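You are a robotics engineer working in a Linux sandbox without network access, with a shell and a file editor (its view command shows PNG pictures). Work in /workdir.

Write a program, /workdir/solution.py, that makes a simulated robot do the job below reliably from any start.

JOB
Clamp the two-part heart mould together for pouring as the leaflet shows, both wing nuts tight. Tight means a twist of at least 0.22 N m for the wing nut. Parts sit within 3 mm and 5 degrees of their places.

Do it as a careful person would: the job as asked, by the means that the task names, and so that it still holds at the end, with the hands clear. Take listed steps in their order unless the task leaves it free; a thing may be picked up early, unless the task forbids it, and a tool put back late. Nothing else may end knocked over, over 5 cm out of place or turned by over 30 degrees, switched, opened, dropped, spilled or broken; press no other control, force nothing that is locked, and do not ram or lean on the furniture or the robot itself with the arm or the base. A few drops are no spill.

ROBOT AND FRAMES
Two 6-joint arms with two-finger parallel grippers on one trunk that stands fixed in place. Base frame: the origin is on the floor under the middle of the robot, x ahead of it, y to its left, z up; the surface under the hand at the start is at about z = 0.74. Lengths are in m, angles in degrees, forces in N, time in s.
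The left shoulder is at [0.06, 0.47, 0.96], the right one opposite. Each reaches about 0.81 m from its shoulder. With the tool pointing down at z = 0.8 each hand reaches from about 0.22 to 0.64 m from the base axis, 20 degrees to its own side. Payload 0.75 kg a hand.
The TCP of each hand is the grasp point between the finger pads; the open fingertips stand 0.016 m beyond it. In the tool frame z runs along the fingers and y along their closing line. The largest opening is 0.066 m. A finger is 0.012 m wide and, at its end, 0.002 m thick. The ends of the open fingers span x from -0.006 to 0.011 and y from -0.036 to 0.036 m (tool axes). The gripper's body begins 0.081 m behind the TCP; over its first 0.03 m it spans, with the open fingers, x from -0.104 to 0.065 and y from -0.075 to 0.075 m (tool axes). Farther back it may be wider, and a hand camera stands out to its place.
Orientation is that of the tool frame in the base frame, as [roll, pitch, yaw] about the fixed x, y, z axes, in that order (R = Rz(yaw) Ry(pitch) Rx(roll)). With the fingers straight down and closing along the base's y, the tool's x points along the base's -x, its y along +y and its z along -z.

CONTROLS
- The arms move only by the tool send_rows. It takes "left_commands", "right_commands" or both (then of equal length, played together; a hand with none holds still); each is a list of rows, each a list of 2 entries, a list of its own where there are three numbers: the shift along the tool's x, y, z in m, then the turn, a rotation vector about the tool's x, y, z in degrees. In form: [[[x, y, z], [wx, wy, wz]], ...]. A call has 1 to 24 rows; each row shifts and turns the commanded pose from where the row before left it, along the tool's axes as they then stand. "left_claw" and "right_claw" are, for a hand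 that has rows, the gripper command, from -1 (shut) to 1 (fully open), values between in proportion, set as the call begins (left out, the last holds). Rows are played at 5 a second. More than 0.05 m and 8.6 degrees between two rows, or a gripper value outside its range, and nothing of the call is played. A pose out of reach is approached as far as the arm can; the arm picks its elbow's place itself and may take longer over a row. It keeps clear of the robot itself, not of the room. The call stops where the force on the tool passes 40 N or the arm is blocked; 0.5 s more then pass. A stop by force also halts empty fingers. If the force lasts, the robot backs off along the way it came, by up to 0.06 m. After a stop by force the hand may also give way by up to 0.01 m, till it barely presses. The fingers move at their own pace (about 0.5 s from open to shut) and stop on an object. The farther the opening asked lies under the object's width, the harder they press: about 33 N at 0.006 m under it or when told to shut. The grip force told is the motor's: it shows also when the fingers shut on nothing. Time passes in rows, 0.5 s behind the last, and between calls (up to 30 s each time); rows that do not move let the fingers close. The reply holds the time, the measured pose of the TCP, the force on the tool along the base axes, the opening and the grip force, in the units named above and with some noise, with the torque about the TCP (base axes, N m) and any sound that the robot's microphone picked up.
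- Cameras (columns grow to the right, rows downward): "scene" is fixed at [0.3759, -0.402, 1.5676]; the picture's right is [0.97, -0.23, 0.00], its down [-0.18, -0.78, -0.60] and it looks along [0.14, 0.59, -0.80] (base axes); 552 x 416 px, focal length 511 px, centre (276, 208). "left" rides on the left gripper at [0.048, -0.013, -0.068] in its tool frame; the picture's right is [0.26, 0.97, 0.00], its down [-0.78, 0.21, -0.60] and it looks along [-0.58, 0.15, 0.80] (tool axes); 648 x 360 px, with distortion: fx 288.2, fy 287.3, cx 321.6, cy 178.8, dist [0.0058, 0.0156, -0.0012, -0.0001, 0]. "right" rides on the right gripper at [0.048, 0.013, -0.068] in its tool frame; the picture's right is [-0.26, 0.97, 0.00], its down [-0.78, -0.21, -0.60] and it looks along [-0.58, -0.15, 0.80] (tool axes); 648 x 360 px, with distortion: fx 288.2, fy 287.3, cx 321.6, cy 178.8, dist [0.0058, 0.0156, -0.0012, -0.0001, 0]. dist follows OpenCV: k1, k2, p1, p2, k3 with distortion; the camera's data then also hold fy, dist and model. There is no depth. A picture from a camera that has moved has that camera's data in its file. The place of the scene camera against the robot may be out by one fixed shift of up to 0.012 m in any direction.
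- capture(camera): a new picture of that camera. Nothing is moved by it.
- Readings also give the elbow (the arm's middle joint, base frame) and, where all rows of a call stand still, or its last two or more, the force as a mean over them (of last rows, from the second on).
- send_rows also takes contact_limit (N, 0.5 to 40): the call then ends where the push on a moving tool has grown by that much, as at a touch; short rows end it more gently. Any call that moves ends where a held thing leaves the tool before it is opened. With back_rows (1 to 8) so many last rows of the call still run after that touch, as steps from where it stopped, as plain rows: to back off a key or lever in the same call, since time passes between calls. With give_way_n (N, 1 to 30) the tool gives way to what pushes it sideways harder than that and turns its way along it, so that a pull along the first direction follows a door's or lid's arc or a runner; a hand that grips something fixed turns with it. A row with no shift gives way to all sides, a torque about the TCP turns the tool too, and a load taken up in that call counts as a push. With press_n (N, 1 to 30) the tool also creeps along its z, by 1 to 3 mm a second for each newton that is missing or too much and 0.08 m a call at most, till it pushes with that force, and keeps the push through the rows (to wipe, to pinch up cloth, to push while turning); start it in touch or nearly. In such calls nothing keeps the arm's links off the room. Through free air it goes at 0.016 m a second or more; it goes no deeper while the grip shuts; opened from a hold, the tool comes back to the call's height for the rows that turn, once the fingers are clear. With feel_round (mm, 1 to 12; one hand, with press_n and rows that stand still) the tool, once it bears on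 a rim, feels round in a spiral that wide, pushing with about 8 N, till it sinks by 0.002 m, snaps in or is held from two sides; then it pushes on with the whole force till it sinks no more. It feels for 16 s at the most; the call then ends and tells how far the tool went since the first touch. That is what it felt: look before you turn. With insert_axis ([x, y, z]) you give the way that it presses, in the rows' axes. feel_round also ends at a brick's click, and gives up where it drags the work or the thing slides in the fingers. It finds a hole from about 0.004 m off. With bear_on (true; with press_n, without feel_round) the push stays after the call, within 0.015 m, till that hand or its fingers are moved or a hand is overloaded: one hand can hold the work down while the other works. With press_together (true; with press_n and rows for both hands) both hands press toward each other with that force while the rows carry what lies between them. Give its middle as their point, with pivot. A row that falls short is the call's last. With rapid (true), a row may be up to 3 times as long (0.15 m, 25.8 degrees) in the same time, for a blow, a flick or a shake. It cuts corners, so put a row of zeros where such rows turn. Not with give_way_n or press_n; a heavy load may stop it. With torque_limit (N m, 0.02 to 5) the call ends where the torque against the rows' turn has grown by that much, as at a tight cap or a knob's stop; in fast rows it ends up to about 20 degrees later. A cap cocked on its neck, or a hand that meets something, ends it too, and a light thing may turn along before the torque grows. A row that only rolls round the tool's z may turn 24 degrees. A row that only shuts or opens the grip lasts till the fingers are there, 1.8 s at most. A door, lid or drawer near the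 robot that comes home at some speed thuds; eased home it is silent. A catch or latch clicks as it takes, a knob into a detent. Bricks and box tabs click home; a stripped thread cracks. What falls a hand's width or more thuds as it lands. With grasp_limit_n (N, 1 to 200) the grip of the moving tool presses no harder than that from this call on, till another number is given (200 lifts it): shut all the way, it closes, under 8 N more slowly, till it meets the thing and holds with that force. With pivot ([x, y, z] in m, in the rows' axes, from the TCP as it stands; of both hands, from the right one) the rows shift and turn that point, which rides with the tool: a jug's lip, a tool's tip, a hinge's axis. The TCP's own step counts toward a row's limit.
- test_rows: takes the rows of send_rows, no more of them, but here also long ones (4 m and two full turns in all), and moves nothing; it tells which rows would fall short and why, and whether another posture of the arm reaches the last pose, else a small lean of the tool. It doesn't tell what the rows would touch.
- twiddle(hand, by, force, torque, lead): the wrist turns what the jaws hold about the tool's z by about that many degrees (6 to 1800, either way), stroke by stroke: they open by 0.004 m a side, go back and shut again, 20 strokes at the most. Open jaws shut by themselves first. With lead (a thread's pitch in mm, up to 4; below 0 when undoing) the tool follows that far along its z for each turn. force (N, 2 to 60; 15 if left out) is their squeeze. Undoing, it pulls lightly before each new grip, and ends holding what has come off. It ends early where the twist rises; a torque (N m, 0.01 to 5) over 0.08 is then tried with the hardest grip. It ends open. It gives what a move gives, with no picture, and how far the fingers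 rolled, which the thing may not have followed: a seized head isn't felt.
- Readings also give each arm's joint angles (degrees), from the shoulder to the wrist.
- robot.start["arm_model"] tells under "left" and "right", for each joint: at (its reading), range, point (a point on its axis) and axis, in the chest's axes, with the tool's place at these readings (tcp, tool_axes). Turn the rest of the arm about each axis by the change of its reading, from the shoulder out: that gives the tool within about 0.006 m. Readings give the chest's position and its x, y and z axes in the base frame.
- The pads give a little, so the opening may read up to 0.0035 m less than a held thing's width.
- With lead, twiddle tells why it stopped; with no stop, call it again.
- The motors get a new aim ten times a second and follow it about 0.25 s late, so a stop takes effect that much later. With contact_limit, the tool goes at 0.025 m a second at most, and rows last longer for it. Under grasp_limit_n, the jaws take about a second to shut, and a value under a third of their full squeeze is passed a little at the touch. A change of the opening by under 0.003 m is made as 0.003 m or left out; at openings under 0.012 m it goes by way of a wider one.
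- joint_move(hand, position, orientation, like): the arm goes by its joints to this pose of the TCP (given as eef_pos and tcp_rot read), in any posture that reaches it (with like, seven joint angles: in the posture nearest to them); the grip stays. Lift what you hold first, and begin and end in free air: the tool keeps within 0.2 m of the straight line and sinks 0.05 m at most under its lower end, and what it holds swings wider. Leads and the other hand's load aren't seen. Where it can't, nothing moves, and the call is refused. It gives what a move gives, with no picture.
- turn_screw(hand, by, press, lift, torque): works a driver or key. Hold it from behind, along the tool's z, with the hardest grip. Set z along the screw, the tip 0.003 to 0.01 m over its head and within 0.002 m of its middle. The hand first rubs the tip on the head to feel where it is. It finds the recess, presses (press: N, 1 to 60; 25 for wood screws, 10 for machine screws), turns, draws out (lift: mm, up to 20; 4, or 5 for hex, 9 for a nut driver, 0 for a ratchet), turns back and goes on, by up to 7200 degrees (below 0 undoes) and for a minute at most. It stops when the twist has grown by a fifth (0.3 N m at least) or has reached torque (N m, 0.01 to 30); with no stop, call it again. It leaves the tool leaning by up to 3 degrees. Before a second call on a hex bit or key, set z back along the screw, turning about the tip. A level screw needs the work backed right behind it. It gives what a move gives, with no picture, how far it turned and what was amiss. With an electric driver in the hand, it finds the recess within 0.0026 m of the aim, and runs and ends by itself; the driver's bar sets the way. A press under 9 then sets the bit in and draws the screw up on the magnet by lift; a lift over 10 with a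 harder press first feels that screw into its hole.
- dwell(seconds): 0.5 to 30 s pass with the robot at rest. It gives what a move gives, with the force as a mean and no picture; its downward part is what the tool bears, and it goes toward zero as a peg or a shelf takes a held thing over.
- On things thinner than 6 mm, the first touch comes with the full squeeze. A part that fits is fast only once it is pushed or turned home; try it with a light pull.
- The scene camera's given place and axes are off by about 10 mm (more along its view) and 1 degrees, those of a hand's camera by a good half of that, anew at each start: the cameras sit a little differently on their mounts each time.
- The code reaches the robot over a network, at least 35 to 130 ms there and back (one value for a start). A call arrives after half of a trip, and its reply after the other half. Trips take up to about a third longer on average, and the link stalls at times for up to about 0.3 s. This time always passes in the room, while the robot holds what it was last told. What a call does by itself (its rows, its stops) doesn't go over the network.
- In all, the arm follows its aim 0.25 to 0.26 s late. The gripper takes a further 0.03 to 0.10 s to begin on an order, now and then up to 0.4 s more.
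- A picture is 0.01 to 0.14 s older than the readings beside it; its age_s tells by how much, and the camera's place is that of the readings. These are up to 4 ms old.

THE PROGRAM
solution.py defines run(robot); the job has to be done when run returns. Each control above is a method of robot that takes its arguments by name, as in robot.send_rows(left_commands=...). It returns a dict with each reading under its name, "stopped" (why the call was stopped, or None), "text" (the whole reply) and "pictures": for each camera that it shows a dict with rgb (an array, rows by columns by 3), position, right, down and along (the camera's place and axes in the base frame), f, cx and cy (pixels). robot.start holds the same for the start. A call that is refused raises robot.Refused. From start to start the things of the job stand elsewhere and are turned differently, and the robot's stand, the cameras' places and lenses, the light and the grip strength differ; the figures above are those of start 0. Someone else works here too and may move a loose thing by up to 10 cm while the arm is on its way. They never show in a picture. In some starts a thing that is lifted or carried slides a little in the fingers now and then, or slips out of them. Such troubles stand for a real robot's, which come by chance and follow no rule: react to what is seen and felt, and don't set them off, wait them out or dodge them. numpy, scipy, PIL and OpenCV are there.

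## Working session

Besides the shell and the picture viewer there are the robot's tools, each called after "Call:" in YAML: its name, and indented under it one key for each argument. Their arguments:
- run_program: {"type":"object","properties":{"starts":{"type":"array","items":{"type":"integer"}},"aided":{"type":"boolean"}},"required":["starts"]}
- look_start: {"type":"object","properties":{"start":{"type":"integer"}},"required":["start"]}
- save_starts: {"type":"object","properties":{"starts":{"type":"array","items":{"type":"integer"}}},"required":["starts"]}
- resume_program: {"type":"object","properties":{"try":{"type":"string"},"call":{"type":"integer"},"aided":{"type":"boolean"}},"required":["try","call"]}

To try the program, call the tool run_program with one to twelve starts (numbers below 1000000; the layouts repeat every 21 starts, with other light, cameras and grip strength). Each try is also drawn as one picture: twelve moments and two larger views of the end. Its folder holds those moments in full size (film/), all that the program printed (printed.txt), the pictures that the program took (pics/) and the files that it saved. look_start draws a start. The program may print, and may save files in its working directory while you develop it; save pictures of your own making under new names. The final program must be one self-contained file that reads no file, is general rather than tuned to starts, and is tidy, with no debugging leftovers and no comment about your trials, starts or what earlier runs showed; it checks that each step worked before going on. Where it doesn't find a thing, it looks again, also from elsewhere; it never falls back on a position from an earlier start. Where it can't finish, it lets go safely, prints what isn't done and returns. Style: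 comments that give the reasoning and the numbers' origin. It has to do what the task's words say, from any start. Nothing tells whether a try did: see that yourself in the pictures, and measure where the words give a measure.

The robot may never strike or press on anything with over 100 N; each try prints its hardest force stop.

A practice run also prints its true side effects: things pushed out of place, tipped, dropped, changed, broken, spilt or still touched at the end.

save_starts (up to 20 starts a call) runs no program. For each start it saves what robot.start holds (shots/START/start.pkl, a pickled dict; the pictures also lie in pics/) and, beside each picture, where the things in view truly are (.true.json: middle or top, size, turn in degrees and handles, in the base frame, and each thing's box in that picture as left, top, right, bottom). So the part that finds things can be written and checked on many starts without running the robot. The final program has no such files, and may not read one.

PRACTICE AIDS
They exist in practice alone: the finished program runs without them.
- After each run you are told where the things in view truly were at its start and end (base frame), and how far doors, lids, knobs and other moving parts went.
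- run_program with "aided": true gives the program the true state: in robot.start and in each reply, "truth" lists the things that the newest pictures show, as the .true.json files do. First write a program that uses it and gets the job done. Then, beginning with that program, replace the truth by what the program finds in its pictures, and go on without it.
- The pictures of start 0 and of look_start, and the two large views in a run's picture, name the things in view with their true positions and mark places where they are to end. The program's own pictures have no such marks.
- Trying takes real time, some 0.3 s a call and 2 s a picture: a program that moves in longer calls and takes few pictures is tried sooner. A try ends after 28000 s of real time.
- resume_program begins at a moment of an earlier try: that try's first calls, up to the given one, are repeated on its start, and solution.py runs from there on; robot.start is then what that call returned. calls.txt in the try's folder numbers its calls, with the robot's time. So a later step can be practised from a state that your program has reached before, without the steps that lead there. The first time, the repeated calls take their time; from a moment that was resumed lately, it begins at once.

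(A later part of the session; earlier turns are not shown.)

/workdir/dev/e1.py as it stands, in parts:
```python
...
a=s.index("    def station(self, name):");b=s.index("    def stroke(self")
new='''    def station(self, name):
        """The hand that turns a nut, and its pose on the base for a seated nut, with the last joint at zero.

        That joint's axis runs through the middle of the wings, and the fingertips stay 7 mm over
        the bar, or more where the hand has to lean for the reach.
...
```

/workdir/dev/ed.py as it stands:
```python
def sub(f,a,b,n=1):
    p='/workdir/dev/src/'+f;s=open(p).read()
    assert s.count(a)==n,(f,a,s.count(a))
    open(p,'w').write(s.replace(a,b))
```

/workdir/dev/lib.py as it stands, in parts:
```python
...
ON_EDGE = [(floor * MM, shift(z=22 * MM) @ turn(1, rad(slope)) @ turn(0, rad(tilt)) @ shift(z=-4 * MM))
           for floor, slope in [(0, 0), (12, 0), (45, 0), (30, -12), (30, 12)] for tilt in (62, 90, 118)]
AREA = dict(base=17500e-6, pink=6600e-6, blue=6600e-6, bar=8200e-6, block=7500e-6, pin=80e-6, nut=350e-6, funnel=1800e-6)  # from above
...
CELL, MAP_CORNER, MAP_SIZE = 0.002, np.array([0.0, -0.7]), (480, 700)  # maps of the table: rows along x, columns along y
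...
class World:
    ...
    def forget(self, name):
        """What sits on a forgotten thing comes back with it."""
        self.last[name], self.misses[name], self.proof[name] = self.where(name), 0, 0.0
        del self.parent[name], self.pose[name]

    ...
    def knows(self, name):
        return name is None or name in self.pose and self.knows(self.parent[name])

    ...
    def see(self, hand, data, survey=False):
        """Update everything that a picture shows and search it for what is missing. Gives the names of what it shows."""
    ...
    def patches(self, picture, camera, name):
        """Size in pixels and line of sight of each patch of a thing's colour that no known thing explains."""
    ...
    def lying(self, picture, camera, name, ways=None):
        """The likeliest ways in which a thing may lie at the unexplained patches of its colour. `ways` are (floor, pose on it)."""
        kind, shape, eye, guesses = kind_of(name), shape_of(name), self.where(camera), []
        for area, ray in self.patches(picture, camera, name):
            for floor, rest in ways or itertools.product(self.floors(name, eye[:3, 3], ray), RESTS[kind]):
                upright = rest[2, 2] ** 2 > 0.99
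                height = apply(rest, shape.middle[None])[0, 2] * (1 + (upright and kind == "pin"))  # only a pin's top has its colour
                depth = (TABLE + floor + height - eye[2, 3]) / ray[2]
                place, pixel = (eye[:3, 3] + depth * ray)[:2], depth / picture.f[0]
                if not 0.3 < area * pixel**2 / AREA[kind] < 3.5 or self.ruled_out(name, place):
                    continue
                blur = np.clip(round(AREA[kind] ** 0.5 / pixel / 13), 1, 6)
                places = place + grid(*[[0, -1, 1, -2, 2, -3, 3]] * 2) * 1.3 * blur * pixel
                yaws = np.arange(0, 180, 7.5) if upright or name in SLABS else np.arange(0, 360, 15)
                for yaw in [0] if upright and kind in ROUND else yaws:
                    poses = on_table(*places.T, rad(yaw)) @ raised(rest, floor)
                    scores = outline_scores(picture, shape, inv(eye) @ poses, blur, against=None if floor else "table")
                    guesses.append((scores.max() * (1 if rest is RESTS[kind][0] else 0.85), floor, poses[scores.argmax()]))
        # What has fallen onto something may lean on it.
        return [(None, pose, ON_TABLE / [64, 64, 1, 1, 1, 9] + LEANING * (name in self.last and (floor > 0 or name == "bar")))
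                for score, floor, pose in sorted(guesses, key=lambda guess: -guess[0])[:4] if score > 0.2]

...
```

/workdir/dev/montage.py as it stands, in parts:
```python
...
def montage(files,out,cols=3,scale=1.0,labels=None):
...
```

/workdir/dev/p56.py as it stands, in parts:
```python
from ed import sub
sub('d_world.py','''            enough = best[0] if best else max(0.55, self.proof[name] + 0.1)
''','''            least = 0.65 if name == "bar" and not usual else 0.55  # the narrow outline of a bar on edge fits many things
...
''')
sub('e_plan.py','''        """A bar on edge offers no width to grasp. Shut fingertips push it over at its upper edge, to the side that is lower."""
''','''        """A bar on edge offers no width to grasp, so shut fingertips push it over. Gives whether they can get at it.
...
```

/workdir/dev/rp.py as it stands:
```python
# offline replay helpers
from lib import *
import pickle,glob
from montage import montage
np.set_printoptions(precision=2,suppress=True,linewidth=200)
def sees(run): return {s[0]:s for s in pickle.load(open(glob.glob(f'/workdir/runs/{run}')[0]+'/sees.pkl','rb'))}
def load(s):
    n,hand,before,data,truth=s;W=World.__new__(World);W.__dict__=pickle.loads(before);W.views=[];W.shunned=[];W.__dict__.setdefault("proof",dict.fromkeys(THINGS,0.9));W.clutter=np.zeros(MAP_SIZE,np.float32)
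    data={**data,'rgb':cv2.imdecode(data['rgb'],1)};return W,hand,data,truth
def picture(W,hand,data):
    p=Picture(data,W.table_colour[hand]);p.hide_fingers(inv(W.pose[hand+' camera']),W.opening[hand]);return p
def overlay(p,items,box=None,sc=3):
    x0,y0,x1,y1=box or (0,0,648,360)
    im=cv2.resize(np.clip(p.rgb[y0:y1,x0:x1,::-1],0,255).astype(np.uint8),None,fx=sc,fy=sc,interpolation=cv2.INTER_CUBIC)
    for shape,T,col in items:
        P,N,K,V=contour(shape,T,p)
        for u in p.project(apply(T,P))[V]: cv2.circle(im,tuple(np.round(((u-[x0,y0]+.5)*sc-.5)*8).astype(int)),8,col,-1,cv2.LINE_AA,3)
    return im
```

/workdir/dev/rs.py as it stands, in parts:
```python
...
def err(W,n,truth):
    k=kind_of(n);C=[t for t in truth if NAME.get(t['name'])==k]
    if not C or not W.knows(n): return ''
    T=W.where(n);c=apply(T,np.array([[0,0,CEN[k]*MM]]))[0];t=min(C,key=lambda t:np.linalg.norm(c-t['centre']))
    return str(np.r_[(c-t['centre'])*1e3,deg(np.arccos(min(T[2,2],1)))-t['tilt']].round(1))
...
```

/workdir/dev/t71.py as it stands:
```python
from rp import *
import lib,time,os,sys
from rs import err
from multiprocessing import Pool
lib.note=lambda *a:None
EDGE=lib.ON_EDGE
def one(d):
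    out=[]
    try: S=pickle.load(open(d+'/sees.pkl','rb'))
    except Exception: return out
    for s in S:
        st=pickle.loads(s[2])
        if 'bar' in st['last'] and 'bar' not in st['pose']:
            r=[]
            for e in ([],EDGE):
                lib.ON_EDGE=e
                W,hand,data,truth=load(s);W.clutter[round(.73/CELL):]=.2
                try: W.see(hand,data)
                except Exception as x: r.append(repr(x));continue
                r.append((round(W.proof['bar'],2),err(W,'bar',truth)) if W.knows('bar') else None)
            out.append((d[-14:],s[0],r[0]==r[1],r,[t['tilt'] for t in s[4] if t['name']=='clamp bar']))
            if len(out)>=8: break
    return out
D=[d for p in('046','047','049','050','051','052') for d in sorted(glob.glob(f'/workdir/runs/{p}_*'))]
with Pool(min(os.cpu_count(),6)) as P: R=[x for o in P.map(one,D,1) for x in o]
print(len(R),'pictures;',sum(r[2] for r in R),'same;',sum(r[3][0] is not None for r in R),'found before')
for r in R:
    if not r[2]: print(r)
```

```bash
cd /workdir; d=$(ls -d runs/05*_start1021 | tail -1); echo $d; grep -v travel $d/out.txt | cut -c1-170 | head -70
```

```text
runs/058_start1021
   0 ===== lay the bar on t=0 real=4
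   4   found bar 0.76 [ 0.5  -0.12  0.79]
   4   found nut 1 0.87 [ 0.45 -0.21  0.75]
   4   see r base:0.69/174 pink:0.71/69 blue:0.69/212 bar:0.88/220 nut 1:0.92/56
   8   found block 0.61 [ 0.62 -0.05  0.74]
   8   see r base:0.79/137 blue:0.99/92 bar:0.75/162 nut 1:0.96/62 block:0.61/205[ 89.  229.   -0.1  -1.4   0. ]
  12   found funnel 0.91 [ 0.36 -0.13  0.74]
  12   see r base:0.94/129 pink!:0.44/68 blue:0.91/165 bar:0.87/220 block:0.50/166[ 88.4 228.6  -0.1  -1.5   0. ] nut 1!:0.98/9 funnel:0.91/186
  15   see r base:0.83/98 pink!:0.23/28 blue:0.95/86 bar:0.88/156 block!:0.39/109 funnel:0.91/120 nut 1:0.92/39
  18   found nut 2 0.97 [ 0.61 -0.3   0.75]
  18   found block 0.98 [ 0.53 -0.27  0.74]
  18   see r base:0.93/94 pink!:0.47/18 blue:0.96/138 bar:0.90/213 block:0.99/182 funnel:0.92/81 nut 1:0.95/51 nut 2:0.97/45
  21   see r base:0.95/86 pink!:0.24/35 blue:0.98/73 bar:0.63/141 block:0.97/145 funnel:0.97/155 nut 1:0.92/44 nut 2:0.97/33
  25   see l base:0.75/122 pink!:0.06/30 blue:0.90/96 bar:0.84/37 funnel:0.78/112 nut 1:0.87/23
  28   see l base:0.95/127 pink!:0.20/39 blue:0.94/177 bar:0.57/173 block:0.92/84
  31   see l base:0.92/110 pink!:0.14/28 blue:0.99/48
  31 route bar right 5.9 True [ -3. -42.  -9.] 75.0
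  36   see r base:0.77/81[0.5 4.5 0.4 0.6 0.2] bar:0.74/198[0.7 3.7 0.3 0.  0.4]
  39   see r base:0.76/60[0.5 4.5 0.4 0.6 0.2] bar:0.69/139[0.8 3.7 0.3 0.  0.4]
  41   advance [(0.1, 0.3, 10.0), (0.8, 1.0, 0.0)]
  41   align [1.3]
  44   advance [(0.9, 0.6, 8.1), (1.1, 0.9, 4.3), (-0.1, -0.2, -0.1)]
  45   drag [-0.   -0.68 -8.39] [-10.0, -7.2, 2.1]
  46   drag [-0.62 -0.27 -9.04] [-9.8, -7.3, 1.1]
  47   drag [ 0.17 -0.24 -8.99] [-9.7, -7.2, 0.9]
  48   drag [ 0.03 -0.31 -9.04] [-10.8, -7.4, 0.6]
  49   drag [ 0.1  -0.28 -8.29] [-12.1, -8.2, 0.5]
  54   see r base:0.95/48[1.6 5.1 0.4 0.6 0.2] bar:0.57/95[ -7.4  -0.   -3.1   1.2 -89.9]
  57   see r base:0.77/155[1.5 5.1 0.4 0.6 0.3] bar!:0.02/217
  60   see r base:0.95/129[1.5 5.1 0.4 0.6 0.3] bar!:0.40/176
  63   see r base:0.77/153[1.5 5.1 0.3 0.6 0.3] bar!:0.02/217
  63 TROUBLE bar is not where it was
  69   see r base:0.95/217[1.4 5.1 0.4 0.6 0.2] pink!:0.00/49
  72   see r base:0.77/163[1.4 5.2 0.4 0.6 0.2] pink:0.78/69 blue:0.62/143 block:0.94/114 funnel:0.90/169 nut 1:0.98/54
  75   see r base:0.84/151[1.4 5.2 0.4 0.6 0.2] pink!:0.00/32 blue:0.94/169 block:0.72/76 funnel:0.73/55 nut 1:0.93/61 nut 2:0.97/46
  78   see r base:0.76/168[1.4 5.2 0.4 0.6 0.2] pink:0.72/71 blue:0.57/146 block:0.94/111 funnel:0.93/172 nut 1:0.95/57
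  81   found bar 0.65 [ 0.54 -0.11  0.75]
  81   see r base:0.60/112[1.5 5.1 0.4 0.6 0.2] pink!:0.09/31 blue:0.91/101 block:0.81/69 funnel:0.92/119 nut 1:0.94/38 bar:0.75/138[ 23.   29.8 -21.    1.2 -81. ]
  81 route bar right 5.3 False [50.  0. 18.] 25.0
  84   see r base:0.94/115[1.4 5.  0.4 0.6 0.2] bar!:0.31/191
  88   see r bar!:0.36/104
  88 TROUBLE bar does not show
  95   see r base:0.94/93[1.4 5.1 0.4 0.6 0.2] bar!:0.32/201
  98   see r base:0.91/103[1.5 5.1 0.4 0.6 0.2] bar!:0.36/162
 101   see r base:0.94/93[1.5 5.1 0.4 0.6 0.2] bar!:0.31/201
 101 TROUBLE bar is not where it was
 107   see r base:0.95/217[1.4 5.1 0.4 0.6 0.2] pink!:0.00/48
 110   see r base:0.90/138[1.4 5.1 0.4 0.6 0.2] pink:0.78/73 blue:0.79/176 block:0.86/93 funnel:0.94/124 nut 1:0.94/36
 113   see r base:0.77/150[1.5 5.1 0.4 0.6 0.2] pink!:0.16/22 blue:0.91/116 block:0.76/58 nut 1:0.96/62
 116   see r base:0.92/137[1.4 5.1 0.4 0.6 0.2] pink:0.76/75 blue:0.74/175 block:0.85/92 funnel:0.93/119 nut 1:0.90/39
 119   found bar 0.66 [ 0.5  -0.14  0.79]
 119   see r base:0.55/112[1.4 5.1 0.3 0.6 0.2] pink!:0.10/31 blue:0.92/106 block:0.80/71 funnel:0.93/121 nut 1:0.91/38 bar:0.88/136[-10.6  -4.4  12.7  -1.3  -3.5]
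 119 route bar right 6.0 False [  1. -34.  27.] 94.0
 123   see r base:0.90/92[1.4 5.1 0.3 0.6 0.2] bar:0.89/165[ 2.1  5.2 -0.   0.1 -0.2]
 123 TROUBLE bar has moved
 131   see r base:0.95/217[1.4 5.1 0.4 0.6 0.2] pink!:0.00/48
 134   see r base:0.93/137[1.4 5.1 0.4 0.6 0.2] pink:0.79/71 blue:0.71/146 block:0.93/110 funnel:0.92/173 nut 1:0.96/46
 137   see r base:0.85/149[1.4 5.1 0.3 0.6 0.2] pink!:0.00/26 blue:0.97/161 block:0.73/74 funnel:0.68/37 nut 1:0.94/63 nut 2:0.98/34
 140   see r base:0.92/138[1.4 5.1 0.3 0.6 0.2] pink:0.78/71 blue:0.62/148 block:0.94/108 funnel:0.93/171 nut 1:0.96/47
 143   found bar 0.68 [ 0.5  -0.14  0.79]
 143   see r base:0.58/113[1.4 5.2 0.3 0.6 0.2] pink!:0.09/31 blue:0.90/102 block:0.80/70 funnel:0.95/120 nut 1:0.94/38 bar:0.92/129[-10.4  -4.5  12.6  -1.1  -3.5]
 143 route bar right 6.0 False [  1. -34.  27.] 94.0
 147   see r base:0.91/92[1.3 5.2 0.3 0.6 0.2] bar:0.88/167[ 2.1  5.5 -0.1  0.1 -0.2]
 147 TROUBLE bar has moved
 155   see r base:0.94/142[1.3 5.2 0.3 0.6 0.2] bar:0.69/220[ 2.1  5.1  0.1  0.2 -0.2]
 158   see r base:0.97/213[1.3 5.2 0.3 0.6 0.2] pink!:0.00/48 bar:0.98/56[ 2.1  5.2 -0.   0.2 -0.2]
 158 route bar right 8.7 False [  1. -36.  25.] 102.0
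 162   see r base:0.94/82[1.3 5.2 0.3 0.6 0.2] bar:0.96/135[ 2.1  5.3  0.1  0.2 -0.2]
 165   see r base:0.90/47[1.3 5.2 0.3 0.6 0.2] bar:0.96/126[ 2.1  5.3  0.1  0.2 -0.2]
 167   advance [(-0.0, -1.2, 9.5), (1.0, 0.2, 0.1)]
```

```bash
cd /workdir/dev; cat > t72.py <<'E'
from rp import *
import lib,time
from rs import err
lib.note=lambda *a:None
for run,ns in (('057_start1021',(4,7,10,13,39,42)),('058_start1021',(57,60,72,75,78,81,84,98,110,113,116,119))):
  S=sees(run)
  for n in ns:
    W,hand,data,truth=load(S[n]);W.clutter[round(.73/CELL):]=.2
    if W.knows('bar'): W.forget('bar')
    W.doubted=[]
    t=time.time();W.see(hand,data)
    print(run[:3],n,W.knows('bar') and round(W.proof['bar'],2),err(W,'bar',truth),[(t['centre'],t['tilt']) for t in truth if t['name']=='clamp bar'] if n in(57,119) else '',round(time.time()-t,1))
E
cat > p57.py <<'E'
from ed import sub
sub('d_world.py','''        for area, ray in self.patches(picture, camera, name):
            for floor, rest in ways or''','''        size = AREA[kind] * (0.35 if ways is ON_EDGE else 1)
        for area, ray in self.patches(picture, camera, name):
            for floor, rest in ways or''')
sub('d_world.py','area * pixel**2 / AREA[kind] < 3.5','area * pixel**2 / size < 3.5')
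sub('d_world.py','round(AREA[kind] ** 0.5 / pixel / 13)','round(size**0.5 / pixel / 13)')
E
python3 t72.py > /tmp/a.txt; python3 p57.py; ./mk.py >/dev/null; python3 t72.py > /tmp/b.txt; paste /tmp/a.txt /tmp/b.txt | column -t -s$'\t'; python3 -c "
from montage import montage
montage(['/workdir/runs/058_start1021/v%04d.jpg'%n for n in (39,54,57,60,72,75,78,81,162,165)],'/workdir/view/a.png',4,0.41)"
```

```text
bash: column: command not found
```

View /workdir/view/a.png

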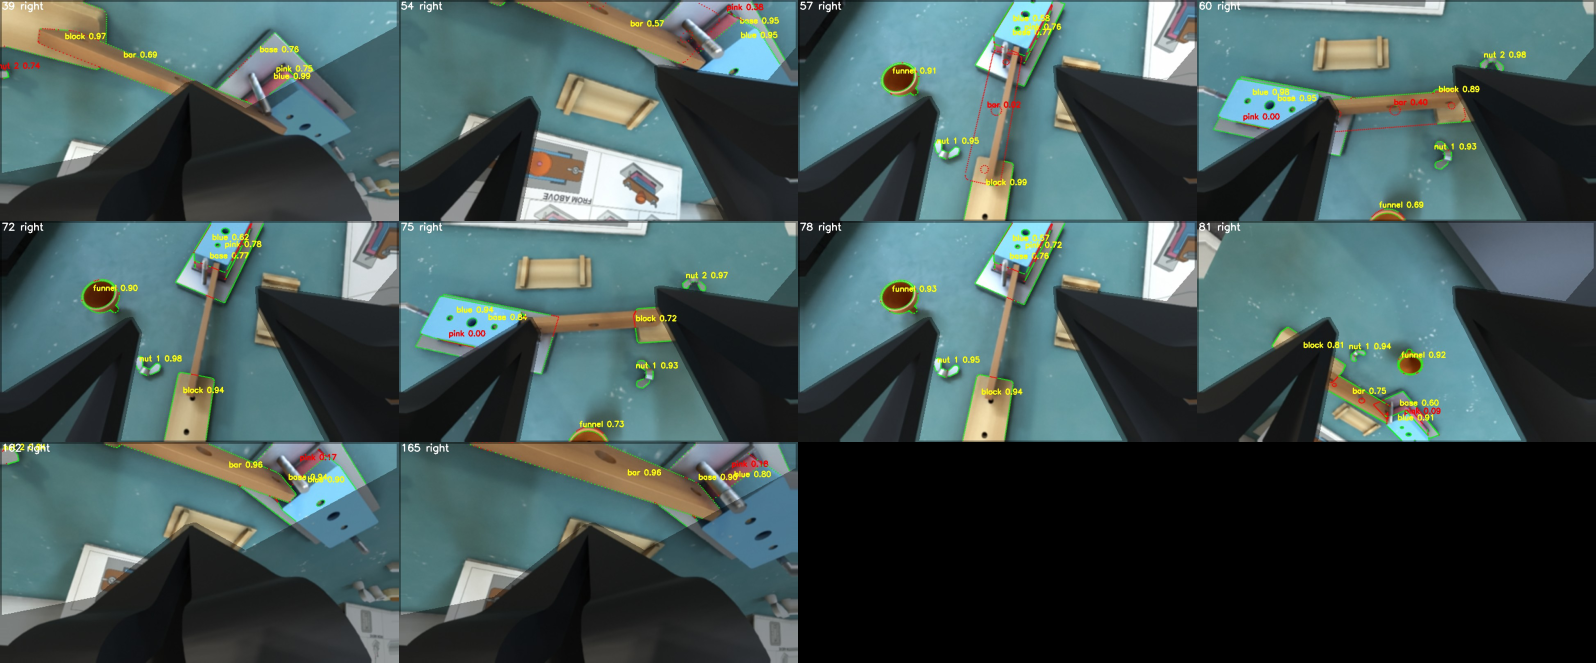

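```bash
cd /workdir/dev; paste /tmp/a.txt /tmp/b.txt | cut -c1-220
```

```text
057 4 0.76 [-2.6  6.7 -0.   0.6]  1.4	057 4 False   1.4
057 7 False   1.0	057 7 False   1.0
057 10 0.66 [-3.2  5.9  0.9  0.7]  0.8	057 10 0.66 [-3.2  5.9  0.9  0.7]  0.9
057 13 0.73 [-13.8  -2.4  11.8  -1.9]  0.6	057 13 0.7 [-0.5  7.1 -1.3 -0.5]  0.6
057 39 0.74 [0.8 3.9 0.5 0.5]  0.6	057 39 0.74 [0.9 3.9 0.5 0.5]  0.7
057 42 False   0.6	057 42 False   0.7
058 57 False  [([0.518, -0.137, 0.779], 90)] 0.1	058 57 0.73 [ 1.8  4.9 -4.4  0.6] [([0.518, -0.137, 0.779], 90)] 0.4
058 60 False   0.6	058 60 False   0.8
058 72 False   0.1	058 72 0.7 [ 1.4  5.4 -5.3  1.3]  0.4
058 75 False   0.6	058 75 False   0.7
058 78 False   0.1	058 78 0.68 [ 1.6  5.4 -5.3  0.7]  0.4
058 81 0.65 [ 23.   29.8 -21.  -81. ]  0.7	058 81 0.65 [ 23.   29.8 -21.  -81. ]  0.7
058 84 False   0.1	058 84 False   0.5
058 98 False   0.5	058 98 False   0.8
058 110 False   0.2	058 110 False   0.8
058 113 False   0.6	058 113 False   0.7
058 116 False   0.2	058 116 0.7 [ 1.8  4.  -4.1 -0.3]  0.7
058 119 0.66 [-10.6  -4.4  12.7  -3.5] [([0.518, -0.137, 0.779], 90)] 0.7	058 119 0.66 [-22.5 -23.1  25.9  -6.3] [([0.518, -0.137, 0.779], 90)] 0.7
```

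```bash
cd /workdir/dev; sed -i 's/for e in (\[\],EDGE):/for e in (None,EDGE):/' t71.py; sed -i 's/lib.ON_EDGE=e$/lib.ON_EDGE=e or [(0,lib.RESTS["bar"][0]@lib.shift(z=5))]/' t71.py; OMP_NUM_THREADS=1 timeout 200 python3 t71.py; ./final.py; cp ../solution.py final_C.py; cp -r src src_059; diff final_B.py final_C.py; python3 -m py_compile ../solution.py && rm -rf ../__pycache__
```

```text
50 pictures; 50 same; 15 found before
undefined set()
2144 lines; longest 140 ; >140: []
93 # Link lengths as robot.start["arm_model"] gives them: an upper arm of 0.3 m with the elbow 0.06 m
1513             if not up and not down and np.abs(end - start).max() < rad(12):  # a short step needs no more room than its ends have
1765         start = raised(goal, arm.miss(goal, PADS)[2] - 0.003)  # the soft joints turn these 3 mm into some 3 N
545a546,548
> # A bar that has fallen may stand on edge, upright or leaning: on the table, on the mould, or from it to something lower.
> ON_EDGE = [(floor * MM, shift(z=22 * MM) @ turn(1, rad(slope)) @ turn(0, rad(tilt)) @ shift(z=-4 * MM))
>            for floor, slope in [(0, 0), (12, 0), (45, 0), (30, -12), (30, 12)] for tilt in (62, 90, 118)]
949,950c952,953
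<     def lying(self, picture, camera, name):
<         """The likeliest ways in which a thing may lie at the unexplained patches of its colour."""
---
>     def lying(self, picture, camera, name, ways=None):
>         """The likeliest ways in which a thing may lie at the unexplained patches of its colour. `ways` are (floor, pose on it)."""
951a955
>         size = AREA[kind] * (0.35 if ways is ON_EDGE else 1)
953c957
<             for floor, rest in itertools.product(self.floors(name, eye[:3, 3], ray), RESTS[kind]):
---
>             for floor, rest in ways or itertools.product(self.floors(name, eye[:3, 3], ray), RESTS[kind]):
958c962
<                 if not 0.3 < area * pixel**2 / AREA[kind] < 3.5 or self.ruled_out(name, place):
---
>                 if not 0.3 < area * pixel**2 / size < 3.5 or self.ruled_out(name, place):
960c964
<                 blur = np.clip(round(AREA[kind] ** 0.5 / pixel / 13), 1, 6)
---
>                 blur = np.clip(round(size**0.5 / pixel / 13), 1, 6)
962c966,967
<                 for yaw in [0] if upright and kind in ROUND else np.arange(0, 180 if upright else 360, 7.5 if upright else 15):
---
>                 yaws = np.arange(0, 180, 7.5) if upright or name in SLABS else np.arange(0, 360, 15)
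>                 for yaw in [0] if upright and kind in ROUND else yaws:
973c978,981
<         for parent, pose, variances in self.perches(name) + self.lying(picture, camera, face):
---
>         guesses = self.perches(name) + self.lying(picture, camera, face)
>         if name == "bar" and name in self.last:
>             guesses += self.lying(picture, camera, name, ON_EDGE)
>         for parent, pose, variances in guesses:
982c990,991
<             enough = best[0] if best else max(0.55, self.proof[name] + 0.1)
---
>             least = 0.65 if name == "bar" and not usual else 0.55  # the narrow outline of a bar on edge fits many things
>             enough = max(least, best[0] if best else self.proof[name] + 0.1)
1170a1180,1182
> # All the ways to set shut fingertips on a point.
> TIPS = np.array([turn(2, rad(yaw)) @ grasp((0, 0, 5 * np.sin(rad(a))), a, 0, flip)
>                  for yaw, a, flip in grid(np.arange(0, 360, 10), np.arange(0, 51, 5), [0, 1])])
1231,1232d1242
<         tips = np.array([turn(2, rad(yaw)) @ grasp((0, 0, 5 * np.sin(rad(a))), a, 0, flip)
<                          for yaw, a, flip in grid(np.arange(0, 360, 10), np.arange(0, 51, 5), [0, 1])])
1235c1245
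<                 tools = shift(*point) @ tips
---
>                 tools = shift(*point) @ TIPS
1250a1261,1282
>     def plan_topple(self):
>         """A bar on edge offers no width to grasp, so shut fingertips push it over. Gives whether they can get at it.
> 
>         They come down 22 mm beside its upper edge and go 36 mm past it, which tips it even against a lean of 30 degrees.
>         """
>         world, T, pushes = self.world, self.pose(), []
>         around, box = Relief(world), bulk(self.kind)
>         for hand, x, side in itertools.product(HANDS, (0, -35, 35, -70, 70), (-1, 1)):
>             way, edge = side * np.r_[T[:2, 2], 0], apply(T, np.array([[x, 22 * np.sign(T[2, 1]), 4]]) * MM)[0]
>             tools, pull = shift(*edge - 0.022 * way + 0.004 * DOWN) @ TIPS, 0.058 * way
>             costs = effort(world, around, hand, tools, 0) + sum(
>                 0.15 * effort(world, self.relief, hand, raised(shift(*pull / k) @ tools, -0.008), 0) for k in (1, 2))
>             end = raised(on_table(*(T[:3, 3] + 0.03 * way)[:2], np.arctan2(T[1, 0], T[0, 0])), T[2, 3] - TABLE - 22 * MM)
>             # Best is a push at its middle, toward the robot, and to a side where nothing stands.
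>             costs += (x / 35) ** 2 + 2 * way[0] + 200 * max(-self.relief.above(self.relief.near, end, box), 0)
>             if np.isfinite(costs.min()):
>                 pushes.append((costs.min(), hand, inv(T) @ tools[costs.argmin()], pull, end))
>         if pushes:
>             self.cost, self.hand, self.grasp, self.pull, self.end = min(pushes, key=lambda push: push[0])
>             self.direct, self.opening = False, 0
>         return bool(pushes)
> 
1877a1910,1911
>         if name == "bar" and route.cost > DEAR and abs(world.where(name)[2, 2]) < 0.6 and route.plan_topple():
>             return route
```

```bash
cd /workdir/dev; python3 - <<'E'
from ed import sub
sub('e_plan.py',"They come down 22 mm beside its upper edge and go 36 mm past it, which tips it even against a lean of 30 degrees.","They come down 22 mm beside its upper edge and go 36 mm past it, as a lean of 30 degrees toward them takes up 22 mm.")
E
./final.py | head -2; cp ../solution.py final_C.py; rm -rf src_059; cp -r src src_059
```

```text
undefined set()
2144 lines; longest 140 ; >140: []
```

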